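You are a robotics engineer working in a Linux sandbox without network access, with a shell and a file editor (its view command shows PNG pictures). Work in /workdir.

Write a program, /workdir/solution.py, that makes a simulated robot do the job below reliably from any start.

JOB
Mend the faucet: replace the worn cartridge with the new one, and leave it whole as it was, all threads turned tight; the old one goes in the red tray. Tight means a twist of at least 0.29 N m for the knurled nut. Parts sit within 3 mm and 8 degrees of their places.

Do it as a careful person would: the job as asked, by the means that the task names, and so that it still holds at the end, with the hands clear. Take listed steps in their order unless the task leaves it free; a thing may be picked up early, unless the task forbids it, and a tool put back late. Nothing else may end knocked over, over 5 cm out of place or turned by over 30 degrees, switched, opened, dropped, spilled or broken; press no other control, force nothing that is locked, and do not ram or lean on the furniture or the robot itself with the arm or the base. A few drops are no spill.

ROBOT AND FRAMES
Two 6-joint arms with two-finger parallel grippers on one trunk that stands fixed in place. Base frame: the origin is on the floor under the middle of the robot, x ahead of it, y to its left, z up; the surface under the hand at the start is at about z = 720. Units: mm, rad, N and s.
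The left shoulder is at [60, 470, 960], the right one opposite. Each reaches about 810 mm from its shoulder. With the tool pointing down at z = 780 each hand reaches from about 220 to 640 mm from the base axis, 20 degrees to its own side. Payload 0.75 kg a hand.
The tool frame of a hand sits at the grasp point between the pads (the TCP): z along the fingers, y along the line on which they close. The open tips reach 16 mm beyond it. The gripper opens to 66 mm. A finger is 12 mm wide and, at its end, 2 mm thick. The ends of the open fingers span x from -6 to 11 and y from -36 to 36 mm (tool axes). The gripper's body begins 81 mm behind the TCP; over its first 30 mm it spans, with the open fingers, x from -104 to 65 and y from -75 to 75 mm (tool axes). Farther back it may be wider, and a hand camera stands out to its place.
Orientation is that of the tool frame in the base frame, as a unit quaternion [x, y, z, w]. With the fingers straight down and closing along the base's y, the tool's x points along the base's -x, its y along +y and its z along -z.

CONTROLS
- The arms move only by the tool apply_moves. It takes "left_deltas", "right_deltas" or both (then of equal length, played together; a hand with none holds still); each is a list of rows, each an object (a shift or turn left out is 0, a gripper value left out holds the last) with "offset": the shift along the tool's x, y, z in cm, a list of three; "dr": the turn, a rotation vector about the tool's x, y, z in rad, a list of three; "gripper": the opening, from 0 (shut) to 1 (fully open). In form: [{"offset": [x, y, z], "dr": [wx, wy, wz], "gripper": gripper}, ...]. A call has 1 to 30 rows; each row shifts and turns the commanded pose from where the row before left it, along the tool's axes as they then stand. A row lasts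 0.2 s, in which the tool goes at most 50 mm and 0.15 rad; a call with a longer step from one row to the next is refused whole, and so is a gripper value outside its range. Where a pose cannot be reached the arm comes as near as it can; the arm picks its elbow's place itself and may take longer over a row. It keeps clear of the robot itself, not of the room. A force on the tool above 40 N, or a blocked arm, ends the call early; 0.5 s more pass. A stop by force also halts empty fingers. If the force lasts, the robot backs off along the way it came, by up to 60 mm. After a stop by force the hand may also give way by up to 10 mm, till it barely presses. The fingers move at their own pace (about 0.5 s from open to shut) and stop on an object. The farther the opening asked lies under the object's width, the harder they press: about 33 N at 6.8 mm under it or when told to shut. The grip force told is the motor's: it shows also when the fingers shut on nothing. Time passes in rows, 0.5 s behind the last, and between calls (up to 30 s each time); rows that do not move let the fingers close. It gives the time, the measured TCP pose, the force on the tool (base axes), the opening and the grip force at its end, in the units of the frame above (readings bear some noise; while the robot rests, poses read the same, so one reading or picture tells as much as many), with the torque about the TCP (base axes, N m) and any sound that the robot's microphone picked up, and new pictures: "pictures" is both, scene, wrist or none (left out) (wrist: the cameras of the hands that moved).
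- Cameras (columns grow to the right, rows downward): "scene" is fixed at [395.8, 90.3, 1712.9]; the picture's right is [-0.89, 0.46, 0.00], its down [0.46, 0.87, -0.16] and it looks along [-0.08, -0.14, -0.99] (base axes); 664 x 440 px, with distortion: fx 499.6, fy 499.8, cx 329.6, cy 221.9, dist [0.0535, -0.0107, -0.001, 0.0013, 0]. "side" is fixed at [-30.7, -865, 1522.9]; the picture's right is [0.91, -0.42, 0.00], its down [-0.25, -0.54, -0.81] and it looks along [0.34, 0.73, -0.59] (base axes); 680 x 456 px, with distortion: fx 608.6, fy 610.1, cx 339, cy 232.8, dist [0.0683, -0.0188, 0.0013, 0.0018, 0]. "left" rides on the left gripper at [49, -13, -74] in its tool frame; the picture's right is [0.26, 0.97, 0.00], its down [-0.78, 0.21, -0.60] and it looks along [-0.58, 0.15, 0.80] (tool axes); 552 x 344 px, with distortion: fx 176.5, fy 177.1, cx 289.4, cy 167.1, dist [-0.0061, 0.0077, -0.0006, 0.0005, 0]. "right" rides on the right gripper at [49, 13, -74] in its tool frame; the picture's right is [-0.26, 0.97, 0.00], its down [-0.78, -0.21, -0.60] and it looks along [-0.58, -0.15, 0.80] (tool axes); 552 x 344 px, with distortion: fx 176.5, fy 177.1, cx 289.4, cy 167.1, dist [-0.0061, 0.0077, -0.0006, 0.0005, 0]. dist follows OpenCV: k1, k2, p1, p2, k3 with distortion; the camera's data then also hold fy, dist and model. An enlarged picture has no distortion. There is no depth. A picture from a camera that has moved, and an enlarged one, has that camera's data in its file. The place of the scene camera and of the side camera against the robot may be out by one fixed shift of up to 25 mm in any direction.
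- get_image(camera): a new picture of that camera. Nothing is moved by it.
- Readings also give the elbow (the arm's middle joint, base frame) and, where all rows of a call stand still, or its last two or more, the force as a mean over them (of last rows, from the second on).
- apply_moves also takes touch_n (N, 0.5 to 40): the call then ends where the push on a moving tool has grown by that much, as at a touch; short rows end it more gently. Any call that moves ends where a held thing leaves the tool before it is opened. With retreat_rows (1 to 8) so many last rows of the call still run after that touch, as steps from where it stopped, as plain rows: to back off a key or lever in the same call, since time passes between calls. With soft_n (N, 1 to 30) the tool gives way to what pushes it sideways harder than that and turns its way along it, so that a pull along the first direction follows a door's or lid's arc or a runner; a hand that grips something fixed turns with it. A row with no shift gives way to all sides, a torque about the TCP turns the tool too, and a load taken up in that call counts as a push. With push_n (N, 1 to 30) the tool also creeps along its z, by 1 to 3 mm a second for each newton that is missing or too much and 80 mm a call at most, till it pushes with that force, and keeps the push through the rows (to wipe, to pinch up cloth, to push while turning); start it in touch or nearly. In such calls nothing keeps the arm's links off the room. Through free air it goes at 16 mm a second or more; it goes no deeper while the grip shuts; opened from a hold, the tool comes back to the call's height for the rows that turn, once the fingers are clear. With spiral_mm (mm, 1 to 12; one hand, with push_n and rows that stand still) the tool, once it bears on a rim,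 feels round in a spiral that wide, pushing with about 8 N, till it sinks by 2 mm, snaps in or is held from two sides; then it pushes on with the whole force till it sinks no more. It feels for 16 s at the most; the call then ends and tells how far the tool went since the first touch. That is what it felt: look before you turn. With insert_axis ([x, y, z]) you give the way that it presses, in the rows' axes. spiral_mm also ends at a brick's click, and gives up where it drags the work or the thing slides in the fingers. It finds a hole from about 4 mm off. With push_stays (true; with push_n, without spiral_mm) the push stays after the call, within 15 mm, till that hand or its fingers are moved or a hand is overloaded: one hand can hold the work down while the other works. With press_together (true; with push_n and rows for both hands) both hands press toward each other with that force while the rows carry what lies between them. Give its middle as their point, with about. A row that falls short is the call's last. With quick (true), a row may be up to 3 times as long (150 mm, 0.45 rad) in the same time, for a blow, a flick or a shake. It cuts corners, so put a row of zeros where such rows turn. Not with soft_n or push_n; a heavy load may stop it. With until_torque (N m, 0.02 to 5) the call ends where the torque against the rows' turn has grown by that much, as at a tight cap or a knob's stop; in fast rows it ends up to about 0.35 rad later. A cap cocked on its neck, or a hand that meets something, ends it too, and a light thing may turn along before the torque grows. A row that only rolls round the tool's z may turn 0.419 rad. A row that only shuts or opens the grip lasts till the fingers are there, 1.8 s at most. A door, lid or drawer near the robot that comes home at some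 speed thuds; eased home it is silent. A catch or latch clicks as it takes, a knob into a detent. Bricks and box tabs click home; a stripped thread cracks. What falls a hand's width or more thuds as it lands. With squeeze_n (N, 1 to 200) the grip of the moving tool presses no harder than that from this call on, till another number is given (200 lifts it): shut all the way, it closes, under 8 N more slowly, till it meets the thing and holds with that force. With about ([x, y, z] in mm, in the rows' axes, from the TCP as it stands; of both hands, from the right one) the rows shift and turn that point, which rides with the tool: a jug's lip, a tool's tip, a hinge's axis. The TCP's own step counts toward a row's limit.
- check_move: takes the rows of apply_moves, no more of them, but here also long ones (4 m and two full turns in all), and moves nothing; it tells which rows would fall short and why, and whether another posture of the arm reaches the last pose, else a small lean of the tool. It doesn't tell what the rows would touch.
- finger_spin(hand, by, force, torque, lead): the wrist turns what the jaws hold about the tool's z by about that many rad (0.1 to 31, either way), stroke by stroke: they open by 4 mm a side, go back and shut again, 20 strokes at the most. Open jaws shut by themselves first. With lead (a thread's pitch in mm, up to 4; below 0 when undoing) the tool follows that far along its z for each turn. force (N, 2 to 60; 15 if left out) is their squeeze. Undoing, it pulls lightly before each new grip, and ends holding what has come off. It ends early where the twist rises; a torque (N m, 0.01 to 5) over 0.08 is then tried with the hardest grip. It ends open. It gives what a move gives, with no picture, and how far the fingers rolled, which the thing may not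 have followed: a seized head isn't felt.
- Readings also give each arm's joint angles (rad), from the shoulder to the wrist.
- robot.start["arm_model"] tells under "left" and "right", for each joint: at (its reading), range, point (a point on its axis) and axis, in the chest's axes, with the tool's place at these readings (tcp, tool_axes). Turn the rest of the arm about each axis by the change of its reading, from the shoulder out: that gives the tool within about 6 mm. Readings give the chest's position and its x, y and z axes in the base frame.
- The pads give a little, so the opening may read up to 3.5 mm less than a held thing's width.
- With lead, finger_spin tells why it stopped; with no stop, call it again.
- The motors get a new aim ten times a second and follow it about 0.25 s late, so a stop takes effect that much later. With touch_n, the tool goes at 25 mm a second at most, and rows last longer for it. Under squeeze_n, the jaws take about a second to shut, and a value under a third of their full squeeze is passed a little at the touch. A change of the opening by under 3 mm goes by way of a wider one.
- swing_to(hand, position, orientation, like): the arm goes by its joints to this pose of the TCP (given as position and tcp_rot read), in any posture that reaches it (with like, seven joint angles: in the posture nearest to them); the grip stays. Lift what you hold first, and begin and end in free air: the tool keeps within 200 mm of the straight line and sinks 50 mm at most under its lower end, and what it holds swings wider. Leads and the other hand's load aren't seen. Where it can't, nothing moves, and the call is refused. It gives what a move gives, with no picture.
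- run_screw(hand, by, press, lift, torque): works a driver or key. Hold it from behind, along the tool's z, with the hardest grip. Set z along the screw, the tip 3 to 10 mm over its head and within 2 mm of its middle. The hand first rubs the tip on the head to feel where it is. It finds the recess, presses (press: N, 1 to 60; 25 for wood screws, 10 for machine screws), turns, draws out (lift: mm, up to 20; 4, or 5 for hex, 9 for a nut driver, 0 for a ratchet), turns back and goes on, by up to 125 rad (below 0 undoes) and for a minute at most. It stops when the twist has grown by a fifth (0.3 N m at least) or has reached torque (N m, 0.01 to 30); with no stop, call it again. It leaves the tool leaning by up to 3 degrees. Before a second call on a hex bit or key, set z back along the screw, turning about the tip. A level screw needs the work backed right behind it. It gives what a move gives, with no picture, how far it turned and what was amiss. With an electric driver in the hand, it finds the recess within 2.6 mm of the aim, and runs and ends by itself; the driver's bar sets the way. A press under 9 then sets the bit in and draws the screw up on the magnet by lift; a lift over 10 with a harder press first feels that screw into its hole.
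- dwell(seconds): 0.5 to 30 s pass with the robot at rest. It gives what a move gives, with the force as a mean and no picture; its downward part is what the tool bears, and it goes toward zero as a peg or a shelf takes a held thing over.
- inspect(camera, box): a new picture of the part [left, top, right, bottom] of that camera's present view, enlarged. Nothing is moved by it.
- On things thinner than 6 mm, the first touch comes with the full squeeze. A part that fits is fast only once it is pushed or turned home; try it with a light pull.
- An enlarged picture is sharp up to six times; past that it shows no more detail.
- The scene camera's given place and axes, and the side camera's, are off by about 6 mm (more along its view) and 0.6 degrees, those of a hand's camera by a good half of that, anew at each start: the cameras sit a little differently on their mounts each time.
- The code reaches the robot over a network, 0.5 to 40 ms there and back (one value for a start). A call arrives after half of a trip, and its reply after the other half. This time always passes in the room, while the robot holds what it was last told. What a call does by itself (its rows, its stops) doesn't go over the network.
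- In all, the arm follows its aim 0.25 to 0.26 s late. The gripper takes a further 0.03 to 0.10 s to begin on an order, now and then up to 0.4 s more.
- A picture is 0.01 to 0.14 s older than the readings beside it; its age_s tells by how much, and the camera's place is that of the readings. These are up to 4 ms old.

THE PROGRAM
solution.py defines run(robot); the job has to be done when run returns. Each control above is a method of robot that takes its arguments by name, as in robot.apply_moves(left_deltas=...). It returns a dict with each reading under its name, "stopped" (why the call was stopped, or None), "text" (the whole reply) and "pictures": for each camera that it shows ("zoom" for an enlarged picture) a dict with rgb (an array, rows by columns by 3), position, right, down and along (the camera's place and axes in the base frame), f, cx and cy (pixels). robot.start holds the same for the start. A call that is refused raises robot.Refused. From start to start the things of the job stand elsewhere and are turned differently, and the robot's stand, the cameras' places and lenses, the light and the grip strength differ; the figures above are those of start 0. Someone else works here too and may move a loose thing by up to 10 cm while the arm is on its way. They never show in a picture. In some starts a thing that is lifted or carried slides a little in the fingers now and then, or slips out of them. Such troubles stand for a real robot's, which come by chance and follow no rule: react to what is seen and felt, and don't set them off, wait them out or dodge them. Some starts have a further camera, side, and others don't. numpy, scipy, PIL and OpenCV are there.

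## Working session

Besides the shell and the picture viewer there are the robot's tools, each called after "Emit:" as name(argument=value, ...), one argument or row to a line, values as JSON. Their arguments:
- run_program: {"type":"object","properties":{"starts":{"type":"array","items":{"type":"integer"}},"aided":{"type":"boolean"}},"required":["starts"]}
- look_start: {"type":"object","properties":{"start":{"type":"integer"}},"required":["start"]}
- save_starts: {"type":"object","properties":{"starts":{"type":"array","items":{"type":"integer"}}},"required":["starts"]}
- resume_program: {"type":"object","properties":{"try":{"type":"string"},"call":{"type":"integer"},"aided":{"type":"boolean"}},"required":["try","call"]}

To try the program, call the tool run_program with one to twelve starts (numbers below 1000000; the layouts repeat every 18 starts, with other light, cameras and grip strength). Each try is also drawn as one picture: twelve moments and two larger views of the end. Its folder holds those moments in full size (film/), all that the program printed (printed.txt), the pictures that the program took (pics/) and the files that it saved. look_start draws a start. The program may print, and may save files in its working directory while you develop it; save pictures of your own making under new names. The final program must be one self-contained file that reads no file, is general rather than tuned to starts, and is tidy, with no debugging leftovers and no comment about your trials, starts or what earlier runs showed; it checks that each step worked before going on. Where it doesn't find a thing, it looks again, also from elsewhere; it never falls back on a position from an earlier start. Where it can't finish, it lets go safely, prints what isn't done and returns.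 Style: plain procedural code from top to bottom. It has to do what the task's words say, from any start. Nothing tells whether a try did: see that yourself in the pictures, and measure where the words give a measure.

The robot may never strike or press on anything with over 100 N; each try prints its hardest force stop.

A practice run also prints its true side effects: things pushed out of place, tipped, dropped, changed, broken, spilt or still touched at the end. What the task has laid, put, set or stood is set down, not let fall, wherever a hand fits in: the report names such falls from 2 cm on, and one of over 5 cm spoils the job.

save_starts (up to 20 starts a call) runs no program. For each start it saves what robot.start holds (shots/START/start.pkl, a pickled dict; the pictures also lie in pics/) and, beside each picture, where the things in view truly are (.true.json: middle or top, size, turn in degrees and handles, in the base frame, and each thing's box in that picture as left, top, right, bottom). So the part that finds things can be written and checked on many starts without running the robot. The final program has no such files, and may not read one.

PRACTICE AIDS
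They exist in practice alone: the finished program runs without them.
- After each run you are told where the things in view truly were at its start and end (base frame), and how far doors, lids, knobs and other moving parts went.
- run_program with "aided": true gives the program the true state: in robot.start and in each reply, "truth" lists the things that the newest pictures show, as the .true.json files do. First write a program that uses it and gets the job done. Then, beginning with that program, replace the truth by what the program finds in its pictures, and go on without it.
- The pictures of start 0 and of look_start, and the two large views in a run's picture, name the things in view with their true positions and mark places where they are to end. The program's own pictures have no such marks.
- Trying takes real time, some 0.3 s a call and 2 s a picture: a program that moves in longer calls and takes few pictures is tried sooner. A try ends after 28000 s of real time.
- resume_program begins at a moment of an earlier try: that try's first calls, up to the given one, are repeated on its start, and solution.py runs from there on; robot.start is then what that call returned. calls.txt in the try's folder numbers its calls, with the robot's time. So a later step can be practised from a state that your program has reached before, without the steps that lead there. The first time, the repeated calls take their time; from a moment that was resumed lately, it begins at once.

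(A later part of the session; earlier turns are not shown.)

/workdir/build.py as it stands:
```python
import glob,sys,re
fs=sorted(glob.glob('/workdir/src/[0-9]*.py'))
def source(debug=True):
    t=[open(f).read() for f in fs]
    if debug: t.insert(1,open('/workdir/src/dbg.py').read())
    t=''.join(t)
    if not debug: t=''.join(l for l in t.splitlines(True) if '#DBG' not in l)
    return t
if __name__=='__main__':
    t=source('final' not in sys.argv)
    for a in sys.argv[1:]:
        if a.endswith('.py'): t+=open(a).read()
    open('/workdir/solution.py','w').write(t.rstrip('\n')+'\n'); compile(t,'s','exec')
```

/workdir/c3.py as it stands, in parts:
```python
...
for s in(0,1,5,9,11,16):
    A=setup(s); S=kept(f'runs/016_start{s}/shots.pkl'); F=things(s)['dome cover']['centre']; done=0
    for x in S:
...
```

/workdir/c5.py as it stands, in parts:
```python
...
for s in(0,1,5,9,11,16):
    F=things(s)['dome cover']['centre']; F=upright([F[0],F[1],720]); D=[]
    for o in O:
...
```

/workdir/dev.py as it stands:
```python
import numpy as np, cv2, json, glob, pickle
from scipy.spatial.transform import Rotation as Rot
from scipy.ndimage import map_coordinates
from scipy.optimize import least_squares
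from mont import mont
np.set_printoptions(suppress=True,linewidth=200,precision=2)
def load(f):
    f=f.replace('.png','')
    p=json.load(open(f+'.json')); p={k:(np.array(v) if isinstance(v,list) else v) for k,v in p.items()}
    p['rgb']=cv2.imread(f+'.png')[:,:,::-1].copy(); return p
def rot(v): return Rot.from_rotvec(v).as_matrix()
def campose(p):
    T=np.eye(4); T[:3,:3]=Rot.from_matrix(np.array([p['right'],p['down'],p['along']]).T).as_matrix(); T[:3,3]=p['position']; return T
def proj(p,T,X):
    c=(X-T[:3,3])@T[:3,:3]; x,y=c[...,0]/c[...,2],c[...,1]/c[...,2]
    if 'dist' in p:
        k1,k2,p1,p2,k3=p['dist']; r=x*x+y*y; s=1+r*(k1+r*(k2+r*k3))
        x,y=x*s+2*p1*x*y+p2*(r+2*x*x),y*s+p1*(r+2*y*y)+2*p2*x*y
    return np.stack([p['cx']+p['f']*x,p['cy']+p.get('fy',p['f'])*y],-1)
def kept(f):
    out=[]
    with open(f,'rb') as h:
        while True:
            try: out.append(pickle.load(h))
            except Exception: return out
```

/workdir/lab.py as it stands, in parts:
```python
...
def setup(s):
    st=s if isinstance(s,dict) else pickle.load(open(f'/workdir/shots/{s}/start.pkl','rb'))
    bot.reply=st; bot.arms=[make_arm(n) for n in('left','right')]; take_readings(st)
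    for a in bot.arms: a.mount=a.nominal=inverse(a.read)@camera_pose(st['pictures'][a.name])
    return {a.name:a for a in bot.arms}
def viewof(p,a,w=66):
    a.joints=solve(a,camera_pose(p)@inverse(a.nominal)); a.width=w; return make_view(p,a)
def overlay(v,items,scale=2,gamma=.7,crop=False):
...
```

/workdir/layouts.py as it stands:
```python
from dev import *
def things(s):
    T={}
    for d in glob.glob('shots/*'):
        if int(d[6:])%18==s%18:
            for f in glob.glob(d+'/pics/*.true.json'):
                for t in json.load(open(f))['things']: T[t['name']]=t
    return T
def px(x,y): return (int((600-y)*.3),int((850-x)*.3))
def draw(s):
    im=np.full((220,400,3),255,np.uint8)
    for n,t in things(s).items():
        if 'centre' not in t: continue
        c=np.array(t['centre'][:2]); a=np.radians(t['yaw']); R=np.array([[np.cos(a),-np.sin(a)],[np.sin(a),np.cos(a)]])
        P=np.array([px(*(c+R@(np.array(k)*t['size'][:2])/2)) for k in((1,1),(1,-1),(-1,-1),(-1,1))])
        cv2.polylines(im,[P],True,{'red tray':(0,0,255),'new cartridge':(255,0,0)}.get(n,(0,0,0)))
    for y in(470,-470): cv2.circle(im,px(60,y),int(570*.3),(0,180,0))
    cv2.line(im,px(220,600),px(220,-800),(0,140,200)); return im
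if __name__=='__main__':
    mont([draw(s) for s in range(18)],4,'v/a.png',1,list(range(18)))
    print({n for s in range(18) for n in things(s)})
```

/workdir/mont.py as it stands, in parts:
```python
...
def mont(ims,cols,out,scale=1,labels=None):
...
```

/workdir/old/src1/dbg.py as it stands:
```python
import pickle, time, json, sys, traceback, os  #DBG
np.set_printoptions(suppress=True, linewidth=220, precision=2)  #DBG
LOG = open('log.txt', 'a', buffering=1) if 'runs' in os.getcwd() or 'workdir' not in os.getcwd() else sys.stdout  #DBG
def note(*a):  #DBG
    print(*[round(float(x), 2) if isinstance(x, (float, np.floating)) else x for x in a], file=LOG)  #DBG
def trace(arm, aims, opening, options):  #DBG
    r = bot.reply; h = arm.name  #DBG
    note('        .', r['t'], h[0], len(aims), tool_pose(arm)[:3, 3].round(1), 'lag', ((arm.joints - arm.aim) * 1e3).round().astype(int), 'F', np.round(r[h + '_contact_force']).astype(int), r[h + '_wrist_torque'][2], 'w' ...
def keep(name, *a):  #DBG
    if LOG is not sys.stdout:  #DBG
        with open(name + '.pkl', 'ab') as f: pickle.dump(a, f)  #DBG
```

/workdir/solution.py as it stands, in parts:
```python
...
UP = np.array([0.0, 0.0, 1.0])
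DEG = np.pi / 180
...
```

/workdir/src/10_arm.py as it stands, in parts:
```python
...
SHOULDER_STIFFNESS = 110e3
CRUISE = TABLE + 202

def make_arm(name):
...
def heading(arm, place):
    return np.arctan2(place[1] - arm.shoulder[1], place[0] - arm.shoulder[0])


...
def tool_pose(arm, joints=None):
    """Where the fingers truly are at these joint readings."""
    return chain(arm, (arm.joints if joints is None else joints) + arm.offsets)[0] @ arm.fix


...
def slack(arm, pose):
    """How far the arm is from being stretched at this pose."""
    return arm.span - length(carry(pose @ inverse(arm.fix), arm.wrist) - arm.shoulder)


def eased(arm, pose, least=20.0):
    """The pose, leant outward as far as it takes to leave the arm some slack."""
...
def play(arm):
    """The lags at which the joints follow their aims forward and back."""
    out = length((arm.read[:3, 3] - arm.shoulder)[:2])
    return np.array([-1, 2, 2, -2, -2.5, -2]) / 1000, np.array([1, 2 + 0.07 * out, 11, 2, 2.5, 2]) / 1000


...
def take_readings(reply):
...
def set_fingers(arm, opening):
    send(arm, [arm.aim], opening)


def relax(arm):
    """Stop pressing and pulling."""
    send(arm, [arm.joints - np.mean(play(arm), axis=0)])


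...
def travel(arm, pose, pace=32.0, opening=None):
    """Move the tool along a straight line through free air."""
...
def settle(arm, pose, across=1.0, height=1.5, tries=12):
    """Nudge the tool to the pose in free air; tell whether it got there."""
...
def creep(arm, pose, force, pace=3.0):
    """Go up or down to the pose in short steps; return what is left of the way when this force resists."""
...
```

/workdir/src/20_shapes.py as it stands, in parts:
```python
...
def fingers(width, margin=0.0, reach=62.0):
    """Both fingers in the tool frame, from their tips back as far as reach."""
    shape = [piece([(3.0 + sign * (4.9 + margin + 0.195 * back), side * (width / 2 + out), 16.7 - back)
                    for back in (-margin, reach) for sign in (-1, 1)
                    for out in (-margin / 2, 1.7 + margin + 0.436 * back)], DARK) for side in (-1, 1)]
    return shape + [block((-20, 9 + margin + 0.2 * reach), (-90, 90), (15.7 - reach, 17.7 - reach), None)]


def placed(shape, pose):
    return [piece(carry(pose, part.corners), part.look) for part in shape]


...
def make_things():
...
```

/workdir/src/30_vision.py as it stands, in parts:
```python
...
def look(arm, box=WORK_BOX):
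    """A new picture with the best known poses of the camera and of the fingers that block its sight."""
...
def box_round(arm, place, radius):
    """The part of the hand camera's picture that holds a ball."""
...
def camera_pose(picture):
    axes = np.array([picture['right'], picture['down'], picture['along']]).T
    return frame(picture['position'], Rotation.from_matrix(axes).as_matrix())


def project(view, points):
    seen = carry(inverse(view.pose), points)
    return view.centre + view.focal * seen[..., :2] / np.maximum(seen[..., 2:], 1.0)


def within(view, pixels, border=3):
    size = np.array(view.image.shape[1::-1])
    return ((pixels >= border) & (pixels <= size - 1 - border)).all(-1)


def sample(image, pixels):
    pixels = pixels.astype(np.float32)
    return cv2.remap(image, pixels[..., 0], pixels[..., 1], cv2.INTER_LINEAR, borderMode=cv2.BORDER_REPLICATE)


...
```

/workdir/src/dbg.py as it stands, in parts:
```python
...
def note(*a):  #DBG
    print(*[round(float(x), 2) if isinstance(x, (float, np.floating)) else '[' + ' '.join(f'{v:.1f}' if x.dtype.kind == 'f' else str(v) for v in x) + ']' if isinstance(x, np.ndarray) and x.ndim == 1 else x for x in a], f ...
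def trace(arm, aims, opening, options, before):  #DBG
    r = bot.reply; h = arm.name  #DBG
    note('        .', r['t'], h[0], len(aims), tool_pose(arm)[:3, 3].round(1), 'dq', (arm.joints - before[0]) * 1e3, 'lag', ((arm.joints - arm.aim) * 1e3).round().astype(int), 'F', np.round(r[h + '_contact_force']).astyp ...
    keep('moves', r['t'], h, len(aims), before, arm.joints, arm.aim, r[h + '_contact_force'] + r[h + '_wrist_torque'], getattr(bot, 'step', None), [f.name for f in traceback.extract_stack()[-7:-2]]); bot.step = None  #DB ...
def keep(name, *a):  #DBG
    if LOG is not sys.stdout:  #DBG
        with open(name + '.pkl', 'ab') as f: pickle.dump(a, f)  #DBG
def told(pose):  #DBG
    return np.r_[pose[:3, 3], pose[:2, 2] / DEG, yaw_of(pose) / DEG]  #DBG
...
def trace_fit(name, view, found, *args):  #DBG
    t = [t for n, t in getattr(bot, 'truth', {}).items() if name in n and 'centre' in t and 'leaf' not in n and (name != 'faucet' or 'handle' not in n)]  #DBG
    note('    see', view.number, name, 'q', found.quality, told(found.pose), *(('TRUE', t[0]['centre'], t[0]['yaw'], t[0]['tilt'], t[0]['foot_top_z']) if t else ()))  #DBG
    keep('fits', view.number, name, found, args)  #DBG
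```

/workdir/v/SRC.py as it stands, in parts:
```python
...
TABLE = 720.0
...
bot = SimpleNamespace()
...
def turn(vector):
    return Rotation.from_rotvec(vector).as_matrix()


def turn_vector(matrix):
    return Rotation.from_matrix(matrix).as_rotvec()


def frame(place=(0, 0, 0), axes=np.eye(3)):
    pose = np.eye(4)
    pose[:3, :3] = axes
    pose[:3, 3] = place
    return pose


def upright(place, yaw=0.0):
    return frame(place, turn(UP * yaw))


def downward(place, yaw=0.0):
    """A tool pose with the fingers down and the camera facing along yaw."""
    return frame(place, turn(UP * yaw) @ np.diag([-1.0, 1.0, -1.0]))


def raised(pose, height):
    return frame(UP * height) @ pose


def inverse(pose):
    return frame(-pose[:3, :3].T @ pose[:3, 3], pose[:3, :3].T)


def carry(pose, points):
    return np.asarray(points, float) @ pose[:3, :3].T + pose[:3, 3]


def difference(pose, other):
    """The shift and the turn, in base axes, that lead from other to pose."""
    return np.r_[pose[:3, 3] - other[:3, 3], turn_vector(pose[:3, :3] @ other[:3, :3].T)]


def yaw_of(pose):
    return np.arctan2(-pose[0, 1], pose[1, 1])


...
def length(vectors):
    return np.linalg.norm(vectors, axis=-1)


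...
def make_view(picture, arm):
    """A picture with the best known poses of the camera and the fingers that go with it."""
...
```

```bash
cd /workdir && cat > src/40_survey.py <<'E'
# ---------------------------------------------------------- the table from above

CELL = 3.0
CELLS = np.stack(np.meshgrid(np.arange(160, 720, CELL), np.arange(-660, 660, CELL), indexing='ij'), -1)
LOOKOUTS = [(350, 320, 1080), (470, 200, 1070), (350, 110, 1070), (530, 380, 1070)]


def lookout(arm, index):
    x, y, z = LOOKOUTS[index]
    return downward((x, y * arm.side, z))


def from_above(view, height):
    """The picture laid onto a level plane: the cells' colours and which of them it shows."""
    pixels = project(view, np.dstack([CELLS, np.full(CELLS.shape[:2], TABLE + height)]))
    clear = np.ones(view.image.shape[:2], np.float32)
    held = placed(view.arm.part.shape, view.arm.held) if view.arm.part else []
    for part in fingers(view.arm.width, 2.0, 78.0)[:2] + held:
        corners = project(view, carry(view.tool, part.corners)).astype(np.int32)
        cv2.fillConvexPoly(clear, cv2.convexHull(corners), 0)
    near = length(CELLS - view.pose[:2, 3]) < 1.1 * (view.pose[2, 3] - TABLE)
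    shown = near & within(view, pixels) & (sample(cv2.erode(clear, np.ones((13, 13))), pixels) > 0.99)
    return cv2.GaussianBlur(sample(view.image, pixels), (0, 0), 0.7) + 4, shown


def plate_coloured(colours, wood):
    red, green, blue = np.moveaxis(colours, -1, 0)
    return (red < 0.7 * wood[0]) & (blue > 0.9 * red) & (green < 0.58 * (red + blue))


def red_coloured(colours, wood):
    return (colours[..., 0] > 1.8 * colours[..., 1]) & (colours[..., 1] < 1.4 * colours[..., 2])


def blue_coloured(colours, wood):
    return (colours[..., 2] > 1.4 * colours[..., 0]) & (colours[..., 2] > 1.2 * colours[..., 1])


def patches(view, coloured, height, area):
    """The middles of the patches of a colour that have about this area, the likeliest first."""
    colours, shown = from_above(view, height)
    mask = ndimage.binary_opening(coloured(colours, np.median(colours[shown], axis=0)) & shown)
    labels, count = ndimage.label(mask)
    found = []
    for label in range(1, count + 1):
        middle, size, _ = cv2.minAreaRect(CELLS[labels == label].astype(np.float32))
        miss = np.abs(np.log((np.array(size) + CELL) / np.sqrt(area))).max()
        if miss < 0.65:
            found.append((miss, middle))
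    return [np.r_[middle, TABLE] for _, middle in sorted(found)]


def map_table(view):
    """Note which of the cells in view are bare table."""
    colours, shown = from_above(view, 0)
    logs = np.log(colours)
    slope = np.hypot(*np.gradient(logs, axis=(0, 1))).max(-1)
    smooth = shown & (slope < np.clip(4 * np.median(slope[shown]), 0.035, 0.06))
    inner = smooth & (length(CELLS - view.pose[:2, 3]) < 250) & (CELLS[..., 0] > 240) & (np.abs(CELLS[..., 1]) < 500)
    if inner.any():
        change = logs - np.median(logs[inner], axis=0)
        wooden = (np.ptp(change, axis=-1) < 0.2) & (np.abs(change.mean(-1)) < 0.35)
        other = ndimage.binary_opening(shown & ~(smooth & wooden), np.ones((2, 2)))
        bot.bare[shown] = ~other[shown]


E
cat > s2.py <<'E'
from lab import *
from layouts import things
ims=[]
for s in(0,1,5,9,11,16):
    A=setup(s); S=kept(f'runs/016_start{s}/shots.pkl'); T=things(s); print(s,T['dome cover']['centre'][:2],T['red tray']['centre'][:2],T['new cartridge']['centre'][:2])
    for x in S:
        if x[0]=='survey' and x[2]['f']<200:
            a=A[x[1]]; v=viewof(x[2],a); v.image=v.image[:280]; bot.bare=np.zeros(CELLS.shape[:2],bool); t=time.time()
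            c,sh=from_above(v,0); map_table(v)
            print('  ',[np.array(patches(v,f,h,ar)).reshape(-1,3)[:3,:2].round().tolist() for f,h,ar in((plate_coloured,12,130*150),(red_coloured,10,130*160),(blue_coloured,40,38*38))])
            im=(c*sh[...,None]).clip(0,255).astype(np.uint8)[:,:,::-1].copy(); e=bot.bare&~ndimage.binary_erosion(bot.bare); im[e]=(255,0,255); ims.append(im[::-1,::-1])
mont(ims,4,'v/a.png')
E
python3 - <<'E'
p='/workdir/lab.py'; t=open(p).read()
t=t.replace("a.width=w; return make_view(p,a)","a.width=w; tool=tool_pose(a)\n    return SimpleNamespace(image=np.asarray(p['rgb'],np.float32),focal=p['f'],arm=a,joints=a.joints,centre=np.array([p['cx'],p['cy']]),tool=tool,pose=tool@a.mount,screens=[(fingers(w,1.2),tool)],maps=None)")
open(p,'w').write(t)
E
python3 s2.py
```

```text
0 [445.0, -86.0] [351.0, 254.0] [328.0, -149.0]
   [[[433.0, -78.0]], [[359.0, 255.0]], []]
   [[[413.0, -93.0]], [], [[318.0, -164.0]]]
1 [445.0, -36.0] [348.0, 283.0] [285.0, -169.0]
   [[[408.0, -46.0]], [[354.0, 274.0]], []]
   [[], [], []]
5 [445.0, -86.0] [399.0, 251.0] [450.0, -216.0]
   [[[406.0, -96.0]], [[409.0, 243.0]], []]
   [[[420.0, -85.0]], [], []]
9 [395.0, -36.0] [408.0, 347.0] [479.0, -188.0]
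   [[[355.0, -32.0]], [[396.0, 351.0]], [[461.0, -161.0]]]
   [[[401.0, -21.0]], [], []]
11 [495.0, -86.0] [517.0, 275.0] [556.0, -274.0]
   [[[466.0, -108.0]], [[512.0, 256.0]], []]
   [[], [], [[534.0, -264.0]]]
16 [445.0, 14.0] [311.0, 306.0] [450.0, -254.0]
   [[], [[321.0, 336.0]], []]
   [[[440.0, 15.0]], [], [[451.0, -255.0]]]
```

View /workdir/v/a.png

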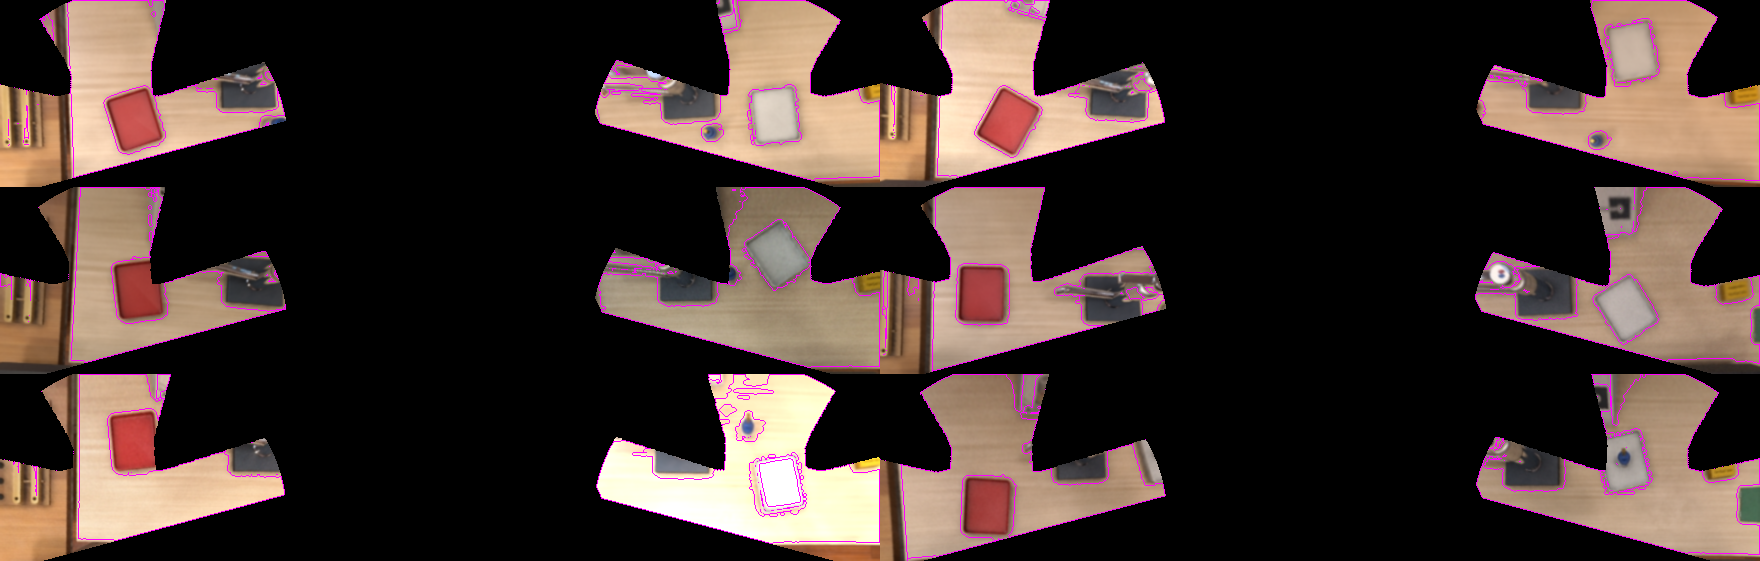

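```bash
cd /workdir && python3 - <<'E'
p='/workdir/src/40_survey.py'; t=open(p).read()
t=t.replace('"""The middles of the patches','"""The poses of the patches').replace("middle, size, _ = cv2","middle, size, angle = cv2").replace("found.append((miss, middle))","found.append((miss, middle, angle))").replace("return [np.r_[middle, TABLE] for _, middle in sorted(found)]","return [upright((*middle, TABLE), angle * DEG) for _, middle, angle in sorted(found)]")
a=t.index('LOOKOUTS ='); b=t.index('def from_above')
t=t[:a]+'\n\n'+t[b:]
open(p,'w').write(t)
E
cat > src/15_moves.py <<'E'
def rise(arm, height=CRUISE):
    pose = tool_pose(arm)
    return pose[2, 3] > height - 8 or travel(arm, eased(arm, raised(pose, height - pose[2, 3])), 20)


def lookout(arm, index):
    x, y, z = LOOKOUTS[index]
    return downward((x, y * arm.side, z))


def rest(arm):
    """Take an arm up and out of the other one's way."""
    for _ in range(3):
        if length(difference(lookout(arm, 0), tool_pose(arm))[:3]) < 70:
            return
        rise(arm)
        travel(arm, lookout(arm, 0))


def go(arm, pose, opening=None):
    """Go to a pose, or to the place above it at cruising height, clear of the faucet and the other arm."""
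    for other in bot.arms:
        if other is not arm:
            rest(other)
    return rise(arm) and travel(arm, eased(arm, raised(pose, max(0.0, CRUISE - pose[2, 3]))), opening=opening)


def nearest_arm(place):
    return min(bot.arms, key=lambda arm: length(arm.shoulder - place))


E
sed -i 's/^CRUISE = TABLE + 202/CRUISE = TABLE + 202\nLOOKOUTS = [(350, 320, 1070), (520, 300, 1060), (440, 120, 1060), (330, 100, 1060)]/' src/10_arm.py
cat > src/45_calibrate.py <<'E'
# ----------------------------------------------- getting to know the arms and the faucet

def start_up(robot):
    """Take both arms to their lookouts and find each camera's place against its own fingers."""
    bot.robot, bot.reply = robot, robot.start
    bot.arms = [make_arm('right'), make_arm('left')]
    bot.bare = np.zeros(CELLS.shape[:2], bool)
    take_readings(robot.start)
    make_things()
    for arm in bot.arms:
        arm.mount = inverse(arm.read) @ camera_pose(robot.start['pictures'][arm.name])
        arm.aim = arm.joints - np.mean(play(arm), axis=0)
    for arm in bot.arms:
        travel(arm, lookout(arm, 0))
        mounts = []
        for opening in (30, 48, 66):
            set_fingers(arm, opening)
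            view = look(arm, FINGER_BOX)
            view.screens = []
            found = fit(view, fingers(arm.width, 0.0, 38.0), [view.tool], (10, 10, 10), [3, 3, 3] + [0.001] * 3)
            mounts.append(inverse(found.pose) @ view.pose)
            note('mount', arm.name, found.quality, (mounts[-1] - arm.mount)[:3, 3])  #DBG
        arm.mount = frame(np.median(mounts, axis=0)[:3, 3], mounts[1][:3, :3])


def whole_faucet():
    return sum([placed(part.shape, part.seat) for part in bot.stack[-2:]], bot.faucet.shape)


def vantage(arm, place, lean, yaw, height):
    """A pose in which the fingers point at a faucet at this place, leant further where the reach asks for it."""
    out = heading(arm, place)
    while True:
        pose = upright(place + UP * 100, out) @ frame(axes=turn([0, -lean, 0])) @ downward(UP * height / np.cos(lean), yaw)
        if slack(arm, pose) > 25 or lean > 40 * DEG:
            return pose
        lean += DEG


def sight_faucet(view, near, yaws, span):
    """Fit the faucet to a picture whose camera pose is not yet well known."""
    shape = whole_faucet()
    results = []
    for yaw in yaws:
        guesses = [upright(near[:3, 3], yaw + change * span / 400) for change in (0, -1, 1)]
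        plate = fit(view, shape[:1], guesses, (span, span, span), [30, 30, 30, 0.05, 0.05, 0.1],
                    [(shape[1:], guesses[0])])
        results.append(fit(view, shape, [plate.pose], (4, 4, 4), [10, 10, 10, 0.05, 0.05, 0.05], tries=1))
        note('   plate', plate.quality, told(plate.pose)); trace_fit('faucet', view, results[-1])  #DBG
    return max(results, key=lambda result: result.quality)


def calibrate(sightings, view, found):
    """Add a sighting; fit the joints' offsets, the hands' seats and the faucet's place to all of them."""
    noise = np.linalg.inv(found.certainty + 1e-6 * np.eye(6)) + np.diag([0.04] * 3 + [2e-6] * 3)
    sightings.append((view, inverse(view.tool) @ found.pose, np.linalg.cholesky(np.linalg.inv(noise)).T))
    spread = np.array([0.04] * 6 + [1.5, 1.5, 3.0] + [0.01] * 3)

    def misses(values):
        bot.faucet.pose = upright((*found.pose[:2, 3] + values[:2], TABLE), yaw_of(found.pose) + values[2] / 100)
        for arm, own in zip(bot.arms, values[3:].reshape(2, 12) * spread):
            arm.offsets, arm.fix = own[:6], frame(own[6:9], turn(own[9:]))
        return np.concatenate([weight @ difference(tool_pose(each.arm, each.joints) @ seen, bot.faucet.pose)
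                               for each, seen, weight in sightings] + [values[3:]])

    values = least_squares(misses, np.zeros(27), diff_step=None, max_nfev=8).x
    note('  calibrated', length(misses(values)[:-24].reshape(-1, 6)), told(bot.faucet.pose), view.arm.offsets / DEG, view.arm.fix[:3, 3], turn_vector(view.arm.fix[:3, :3]) / DEG)  #DBG
    return length(misses(values)[:-24].reshape(-1, 6)).max()


def study_faucet(patch):
    """Look at a likely faucet from several sides with both hands; tell whether the sightings agree."""
    worker = bot.worker = nearest_arm(patch[:3, 3])
    helper = next(arm for arm in bot.arms if arm is not worker)
    distant = [(0, 0.0, 210), (20, 0.8, 190), (20, -0.8, 140)]
    close = [(0, -2.1, 125), (0, 2.1, 115), (0, 0.0, 105)]
    sightings, bot.faucet.pose = [], patch
    for arm, tour in ((worker, distant[:1]), (helper, distant), (worker, distant[1:] + close)):
        for lean, yaw, height in tour:
            go(arm, vantage(arm, bot.faucet.pose[:3, 3], lean * DEG, yaw, height))
            view = look(arm)
            count = sum(each.arm is arm for each, _, _ in sightings)
            near = (patches(view, plate_coloured, 12, 130 * 150)[:count == 0] + [bot.faucet.pose])[0]
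            yaws = [yaw_of(bot.faucet.pose)] if sightings else yaw_of(near) + np.arange(4) * np.pi / 2
            found = sight_faucet(view, near, yaws, max(8, 36 - 12 * count))
            if found.quality > 0.5 and calibrate(sightings, view, found) > 12:
                return False
            if not sightings:
                return False
    return len(sightings) >= 7 and sum(each.arm is helper for each, _, _ in sightings) >= 2


def find_faucet():
    for index in list(range(len(LOOKOUTS))) * 2:
        for arm in bot.arms:
            go(arm, lookout(arm, index))
            if any(study_faucet(patch) for patch in patches(look(arm, WIDE_BOX), plate_coloured, 12, 130 * 150)[:2]):
                return
    raise RuntimeError('the faucet was not found')


E
cat > exp2.py <<'E'
def run(robot):
    try:
        keep('start',robot.start)
        start_up(robot); find_faucet()
        for arm in bot.arms:
            for i in (3,2,1,0):
                go(arm,lookout(arm,i)); map_table(look(arm,WIDE_BOX))
        a=bot.worker; keep('cal',[(x.offsets,x.fix,x.mount) for x in bot.arms],bot.faucet.pose)
        r=length((bot.faucet.pose[:3,3]-a.shoulder)[:2]); rng=np.random.default_rng(0)
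        P=np.array([265,a.shoulder[1]-a.side*np.sqrt(r*r-205**2),0]); hd=heading(a,P)
        T=eased(a,downward(P+UP*900,hd)); go(a,T)
        for k in range(3):
            travel(a,T,15); settle(a,T)
            for j in range(3):
                G=frame([*rng.normal(0,1.5,2),-2*j])@T; settle(a,G,.3,1.5)
            creep(a,raised(G,-8),3,1.5); creep(a,raised(G,-35),3); relax(a); creep(a,G,8); rise(a)
        look(a,box_round(a,bot.faucet.pose[:3,3],30)); look(a,[200,20,300,120])
    except Exception: note(traceback.format_exc()); print('EXC')
E
python3 build.py exp2.py
```

```text
(no output)
```

Emit:
run_program(
  starts=[1,2,3,4,8,11,12,16],
  aided=true,
)

```text
start 1: the program ran to its end; ended at 248 s after 232 calls; force stops 0; side effects: none; picture: runs/017_start1/film.png
truly, at the start (base frame, mm): new cartridge middle [285.0, -169.0, 758.0], turned 55.0 degrees; faucet handle middle [445.0, -2.0, 862.0], turned -90.0 degrees; dome cover middle [445.0, -36.0, 826.0], turned -90.0 degrees; scrap top [348.0, 283.0, 724.0], turned -117.0 degrees; spare faucet middle [445.0, 20.0, 770.0], turned -90.0 degrees; red tray middle [348.0, 283.0, 728.0], turned -117.0 degrees
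truly, at the end (base frame, mm): new cartridge middle [285.0, -169.0, 758.0], turned 55.0 degrees; faucet handle middle [445.0, -2.0, 862.0], turned -90.0 degrees; dome cover middle [445.0, -36.0, 826.0], turned -90.0 degrees; scrap top [348.0, 283.0, 724.0], turned -117.0 degrees; spare faucet middle [445.0, 20.0, 770.0], turned -90.0 degrees; red tray middle [348.0, 283.0, 728.0], turned -117.0 degrees

start 2: the program ran to its end; ended at 235 s after 228 calls; force stops 0; side effects: none; picture: runs/017_start2/film.png
truly, at the start (base frame, mm): new cartridge middle [513.0, -166.0, 758.0], turned -83.0 degrees; faucet handle middle [395.0, -2.0, 862.0], turned -90.0 degrees; dome cover middle [395.0, -36.0, 826.0], turned -90.0 degrees; scrap top [483.0, 345.0, 724.0], turned -52.0 degrees; spare faucet middle [395.0, 20.0, 770.0], turned -90.0 degrees; red tray middle [483.0, 345.0, 728.0], turned -52.0 degrees; white tray middle [333.0, -288.0, 728.0], turned -73.0 degrees
truly, at the end (base frame, mm): new cartridge middle [513.0, -166.0, 758.0], turned -83.0 degrees; faucet handle middle [395.0, -2.0, 862.0], turned -90.0 degrees; dome cover middle [395.0, -36.0, 826.0], turned -90.0 degrees; scrap top [483.0, 345.0, 724.0], turned -52.0 degrees; spare faucet middle [395.0, 20.0, 770.0], turned -90.0 degrees; red tray middle [483.0, 345.0, 728.0], turned -52.0 degrees; white tray middle [333.0, -288.0, 728.0], turned -73.0 degrees; faucet leaflet middle [700.0, -40.0, 853.0], turned -85.0 degrees; side rail middle [390.0, 611.0, 742.0], turned 0.0 degrees

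start 3: the program ran to its end; ended at 215 s after 202 calls; force stops 0; side effects: none; picture: runs/017_start3/film.png
truly, at the start (base frame, mm): new cartridge middle [284.0, -101.0, 758.0], turned 93.0 degrees; faucet handle middle [395.0, -52.0, 862.0], turned -90.0 degrees; dome cover middle [395.0, -86.0, 826.0], turned -90.0 degrees; scrap top [383.0, 197.0, 724.0], turned -82.0 degrees; red tray middle [383.0, 197.0, 728.0], turned -82.0 degrees; spare faucet middle [395.0, -30.0, 770.0], turned -90.0 degrees; faucet leaflet middle [605.0, 20.0, 853.0], turned -94.0 degrees; white tray middle [444.0, -307.0, 728.0], turned -89.0 degrees
truly, at the end (base frame, mm): new cartridge middle [284.0, -101.0, 758.0], turned 93.0 degrees; faucet handle middle [395.0, -52.0, 862.0], turned -90.0 degrees; dome cover middle [395.0, -86.0, 826.0], turned -90.0 degrees; scrap top [383.0, 197.0, 724.0], turned -82.0 degrees; spare faucet middle [395.0, -30.0, 770.0], turned -90.0 degrees; red tray middle [383.0, 197.0, 728.0], turned -82.0 degrees; faucet leaflet middle [605.0, 20.0, 853.0], turned -94.0 degrees; white tray middle [444.0, -307.0, 728.0], turned -89.0 degrees; side rail middle [390.0, 561.0, 742.0], turned 0.0 degrees; side rail middle [390.0, 615.0, 742.0], turned 0.0 degrees

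start 4: the program ran to its end; ended at 241 s after 234 calls; force stops 0; side effects: none; picture: runs/017_start4/film.png
truly, at the start (base frame, mm): new cartridge middle [386.0, -237.0, 758.0], turned -1.0 degrees; faucet handle middle [445.0, -52.0, 862.0], turned -90.0 degrees; dome cover middle [445.0, -86.0, 826.0], turned -90.0 degrees; scrap top [315.0, 272.0, 724.0], turned -86.0 degrees; red tray middle [315.0, 272.0, 728.0], turned -86.0 degrees; spare faucet middle [445.0, -30.0, 770.0], turned -90.0 degrees
truly, at the end (base frame, mm): new cartridge middle [386.0, -237.0, 758.0], turned -1.0 degrees; faucet handle middle [445.0, -52.0, 862.0], turned -90.0 degrees; dome cover middle [445.0, -86.0, 826.0], turned -90.0 degrees; scrap top [315.0, 272.0, 724.0], turned -86.0 degrees; spare faucet middle [445.0, -30.0, 770.0], turned -90.0 degrees; red tray middle [315.0, 272.0, 728.0], turned -86.0 degrees; faucet leaflet middle [651.0, 71.0, 853.0], turned -90.0 degrees; side rail middle [440.0, 561.0, 742.0], turned 0.0 degrees

start 8: the program ran to its end; ended at 333 s after 276 calls; force stops 0; side effects: none; picture: runs/017_start8/film.png
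truly, at the start (base frame, mm): new cartridge middle [287.0, -191.0, 758.0], turned -69.0 degrees; faucet handle middle [395.0, -102.0, 862.0], turned -90.0 degrees; dome cover middle [395.0, -136.0, 826.0], turned -90.0 degrees; scrap top [326.0, 256.0, 724.0], turned -110.0 degrees; spare faucet middle [395.0, -80.0, 770.0], turned -90.0 degrees; white tray middle [360.0, -346.0, 728.0], turned -59.0 degrees; red tray middle [326.0, 256.0, 728.0], turned -110.0 degrees
truly, at the end (base frame, mm): new cartridge middle [287.0, -191.0, 758.0], turned -69.0 degrees; faucet handle middle [395.0, -102.0, 862.0], turned -90.0 degrees; dome cover middle [395.0, -136.0, 826.0], turned -90.0 degrees; scrap top [326.0, 256.0, 724.0], turned -110.0 degrees; spare faucet middle [395.0, -80.0, 770.0], turned -90.0 degrees; red tray middle [326.0, 256.0, 728.0], turned -110.0 degrees; white tray middle [360.0, -346.0, 728.0], turned -59.0 degrees; side rail middle [390.0, 511.0, 742.0], turned 0.0 degrees; side rail middle [390.0, 565.0, 742.0], turned 0.0 degrees; faucet leaflet middle [664.0, -62.0, 853.0], turned -107.0 degrees

start 11: the program ran to its end; ended at 296 s after 259 calls; force stops 0; side effects: none; picture: runs/017_start11/film.png
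truly, at the start (base frame, mm): new cartridge middle [556.0, -273.0, 758.0], turned 89.0 degrees; faucet handle middle [495.0, -52.0, 862.0], turned -90.0 degrees; dome cover middle [495.0, -86.0, 826.0], turned -90.0 degrees; scrap top [517.0, 275.0, 724.0], turned -84.0 degrees; spare faucet middle [495.0, -30.0, 770.0], turned -90.0 degrees; white tray middle [402.0, -368.0, 728.0], turned -80.0 degrees; red tray middle [517.0, 275.0, 728.0], turned -84.0 degrees
truly, at the end (base frame, mm): new cartridge middle [556.0, -273.0, 758.0], turned 89.0 degrees; faucet handle middle [495.0, -52.0, 862.0], turned -90.0 degrees; dome cover middle [495.0, -86.0, 826.0], turned -90.0 degrees; scrap top [517.0, 275.0, 724.0], turned -84.0 degrees; spare faucet middle [495.0, -30.0, 770.0], turned -90.0 degrees; red tray middle [517.0, 275.0, 728.0], turned -84.0 degrees; side rail middle [490.0, 561.0, 742.0], turned 0.0 degrees

start 12: the program ran to its end; ended at 227 s after 226 calls; force stops 0; side effects: none; picture: runs/017_start12/film.png
truly, at the start (base frame, mm): new cartridge middle [293.0, -103.0, 758.0], turned 161.0 degrees; faucet handle middle [445.0, 98.0, 862.0], turned -90.0 degrees; dome cover middle [445.0, 64.0, 826.0], turned -90.0 degrees; scrap top [486.0, 369.0, 724.0], turned -86.0 degrees; red tray middle [486.0, 369.0, 728.0], turned -86.0 degrees; spare faucet middle [445.0, 120.0, 770.0], turned -90.0 degrees; faucet leaflet middle [704.0, 201.0, 853.0], turned -86.0 degrees; white tray middle [472.0, -179.0, 728.0], turned -87.0 degrees
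truly, at the end (base frame, mm): new cartridge middle [293.0, -103.0, 758.0], turned 161.0 degrees; faucet handle middle [445.0, 98.0, 862.0], turned -90.0 degrees; dome cover middle [445.0, 64.0, 826.0], turned -90.0 degrees; scrap top [486.0, 369.0, 724.0], turned -86.0 degrees; spare faucet middle [445.0, 120.0, 770.0], turned -90.0 degrees; white tray middle [472.0, -179.0, 728.0], turned -87.0 degrees; tea packet middle [430.0, -490.0, 731.0], turned -82.0 degrees; green welcome box left inner wall middle [326.0, -587.0, 721.0], turned to 0.0 degrees (shut 90.0, open 0.0); chocolate packet middle [540.0, -510.0, 728.0], turned -95.0 degrees
truly, parts that move: green welcome box left inner wall turns from 90 (shut) to 0 (open) degrees: 0 at the start, 0 to 0 on the way, 0 at the end

start 16: the program ran to its end; ended at 231 s after 224 calls; force stops 0; side effects: none; picture: runs/017_start16/film.png
truly, at the start (base frame, mm): new cartridge middle [450.0, -254.0, 762.0], turned -77.0 degrees; faucet handle middle [445.0, 48.0, 862.0], turned -90.0 degrees; dome cover middle [445.0, 14.0, 826.0], turned -90.0 degrees; scrap top [311.0, 305.0, 724.0], turned -96.0 degrees; spare faucet middle [445.0, 70.0, 770.0], turned -90.0 degrees; white tray middle [451.0, -254.0, 728.0], turned -77.0 degrees; red tray middle [311.0, 305.0, 728.0], turned -96.0 degrees; faucet leaflet middle [666.0, -18.0, 853.0], turned -93.0 degrees
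truly, at the end (base frame, mm): new cartridge middle [450.0, -254.0, 762.0], turned -77.0 degrees; faucet handle middle [445.0, 48.0, 862.0], turned -90.0 degrees; dome cover middle [445.0, 14.0, 826.0], turned -90.0 degrees; scrap top [311.0, 305.0, 724.0], turned -96.0 degrees; spare faucet middle [445.0, 70.0, 770.0], turned -90.0 degrees; white tray middle [451.0, -254.0, 728.0], turned -77.0 degrees; faucet leaflet middle [666.0, -18.0, 853.0], turned -93.0 degrees; tea packet middle [430.0, -540.0, 731.0], turned -82.0 degrees; red tray middle [311.0, 305.0, 728.0], turned -96.0 degrees
```

```bash
cd /workdir; for d in runs/017*; do echo $d; grep -a "see " $d/log.txt | awk '{printf "%s ",$5}'; echo; grep -a "calibrated" $d/log.txt | tail -1; grep -a -A12 "Traceback" $d/log.txt; grep -ac UNSETT $d/log.txt;  done; grep -a "travel" runs/017_start8/log.txt | cut -c13-50 | paste - - - - | head -12
```

```text
runs/017_start1
0.44 0.6 0.43 0.81 0.51 0.76 0.39 0.54 0.4 0.82 0.5 0.8 0.83 0.79 0.79 0.79 0.76 0.8 
  calibrated [2.0 0.8 0.7 1.0 3.0 2.3 1.4 1.9] [441.5 -33.7 720.0 0.0 0.0 0.2] [-0.3 0.4 -0.3 1.3 0.5 -1.7] [-0.6 -0.7 -3.6] [-0.6 0.4 -0.1]
4
runs/017_start11
0.41 0.58 0.4 0.79 0.52 0.53 0.42 0.59 0.4 0.8 0.5 0.57 0.41 0.57 0.39 0.81 0.51 0.55 0.82 0.42 0.6 0.39 0.49 0.8 0.84 0.8 0.79 0.8 0.77 0.79 
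  calibrated [1.3 0.3 0.4 1.1 4.0 2.2 1.0 1.9] [489.7 -80.7 720.0 0.0 0.0 1.6] [1.5 0.8 -0.1 -2.5 -0.4 -0.1] [-0.9 -0.3 -4.7] [0.0 0.4 -0.0]
5
runs/017_start12
0.42 0.64 0.42 0.78 0.76 0.77 0.79 0.78 0.83 0.82 0.84 0.74 
  calibrated [3.7 2.0 1.3 1.0 3.4 1.7 2.1 3.8 4.6] [447.2 67.2 720.0 0.0 0.0 0.1] [-0.4 0.8 -0.4 -0.5 0.3 -0.5] [-1.1 0.2 -4.2] [0.2 0.2 0.0]
5
runs/017_start16
0.76 0.36 0.59 0.39 0.83 0.81 0.82 0.61 0.82 0.82 0.81 0.76 
  calibrated [4.1 1.6 1.5 1.0 9.7 1.5 1.7 4.0 2.8] [444.2 9.0 720.0 0.0 0.0 -1.6] [-0.9 0.6 -0.5 3.9 -0.7 -5.6] [-0.2 0.3 -5.7] [0.3 0.1 0.4]
3
runs/017_start2
0.46 0.64 0.43 0.82 0.78 0.8 0.82 0.78 0.81 0.8 0.76 0.8 
  calibrated [2.0 3.4 3.3 2.2 2.3 4.0 3.7 1.2 1.1] [392.6 -31.2 720.0 0.0 0.0 -0.0] [-0.7 0.1 -0.3 3.4 0.2 -1.5] [0.3 0.3 -3.7] [-0.3 0.6 -0.1]
3
runs/017_start3
0.42 0.62 0.45 0.83 0.79 0.79 0.84 0.79 0.84 0.82 0.79 0.81 
  calibrated [2.7 2.7 3.1 0.8 2.7 3.7 3.2 1.7 1.1] [395.0 -85.6 720.0 0.0 0.0 0.7] [1.3 0.3 -0.3 -2.6 -0.7 1.8] [-0.9 -0.5 0.1] [-0.0 0.0 0.1]
2
runs/017_start4
0.47 0.62 0.42 0.85 0.76 0.77 0.81 0.8 0.81 0.78 0.8 0.83 
  calibrated [2.2 1.7 1.5 0.6 1.3 2.7 2.5 2.5 2.4] [443.3 -77.5 720.0 0.0 0.0 1.0] [0.2 0.2 0.1 2.3 -1.9 0.4] [-1.1 -0.4 -3.0] [-0.3 0.1 0.0]
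6
runs/017_start8
0.21 0.23 0.24 0.18 0.36 0.55 0.38 0.78 0.4 0.44 0.78 0.78 0.79 0.8 0.78 0.79 0.42 0.58 0.44 0.78 0.43 0.53 0.76 0.78 0.79 0.8 0.78 0.79 
  calibrated [6.2 6.0 4.4 2.8 5.4 2.0 2.5 3.9] [402.5 -143.3 720.0 0.0 0.0 0.1] [1.3 1.2 -0.6 -6.7 -0.9 1.9] [-2.9 0.4 2.8] [-0.1 0.1 0.1]
5
 [-0.8 -1.4 0.5 0.2 -0.3 -0.0]	 [0.0 0.2 -3.6 0.2 0.2 -0.1]	 [-0.7 -0.3 -0.8 -0.1 0.5 0.0]	 [1.0 1.9 -0.5 -0.1 -0.0 0.1]
 [0.1 -1.7 -1.9 -0.5 0.6 -0.5]	 [0.8 -1.3 -0.4 0.1 0.2 -0.1]	 [1.8 1.7 -1.5 -0.2 0.1 -0.0]	 [-3.5 0.3 -3.6 -0.2 0.5 0.5]
 [2.1 1.1 4.8 0.0 -0.5 -0.1]	 [-0.9 -0.7 -3.8 0.3 0.5 0.1]	 [3.3 -0.4 2.4 0.5 -0.4 0.0]	 [-0.8 -0.6 -1.5 -0.5 0.3 0.0]
 [1.4 -0.2 -3.8 -0.5 0.8 -0.6]	 [3.2 -1.6 2.1 -0.4 0.1 -0.0]	 [-0.8 1.9 -0.9 0.1 0.0 0.5]	 [3.5 -8.7 -28.4 -29.8 54.4 122.7]
 [2.0 -1.5 -4.6 1.4 1.2 -0.1]	 [-0.7 0.7 -3.6 -0.3 0.0 0.7]	 [2.0 -0.8 1.3 0.1 0.2 -0.5]	 [2.0 2.1 5.8 0.4 -0.5 -0.2]
 [-0.8 -0.4 0.0 0.5 -0.1 0.4]	 [-2.6 -0.6 1.5 0.0 0.2 -0.6]	 [2.2 -2.8 -4.4 -0.4 0.5 -0.3]	 [0.6 -2.8 3.7 -0.2 -0.6 0.1]
 [1.1 1.9 -5.5 0.5 0.8 -0.5]	 [-3.3 4.9 -1.0 -0.2 0.2 0.8]	 [1.4 -2.1 -1.0 0.1 0.2 -0.2]	 [-1.2 -1.0 -6.2 -0.7 1.0 -0.1]
 [1.3 -2.3 3.9 -0.6 -0.2 0.1]	 [2.4 2.5 -3.1 0.7 0.2 0.2]	 [4.1 -3.2 -24.8 -29.1 54.3 123.2]	 [3.6 -2.6 -6.8 1.1 0.5 -0.2]
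 [1.3 -0.4 -0.1 -0.2 -0.1 0.1]	 [0.6 -0.2 1.0 0.1 -0.3 -0.7]	 [-0.4 1.6 1.8 0.0 -0.1 0.2]	 [-0.3 -0.9 -0.8 0.1 -0.1 0.5]
 [-1.7 -1.1 0.7 -0.2 0.1 -0.4]	 [-0.2 -0.0 0.7 -0.0 -0.0 0.4]	 [0.1 -1.7 -0.5 0.0 -0.0 0.2]	 [0.4 -0.2 0.7 -0.3 -0.1 -0.3]
 [-2.2 1.3 -5.9 -0.5 0.9 0.1]	 [0.6 -0.1 3.7 -0.2 -0.2 -0.3]	 [1.5 -0.2 0.5 -0.2 0.0 0.3]	 [-1.4 1.0 -0.8 0.1 0.1 -0.1]
 [0.3 -2.5 -4.5 0.2 0.7 -0.0]	 [1.6 0.0 1.7 0.4 -0.0 0.4]	 [1.2 -0.4 -0.7 0.2 -0.2 -0.5]	 [0.6 1.9 1.8 0.2 -0.1 0.4]
```

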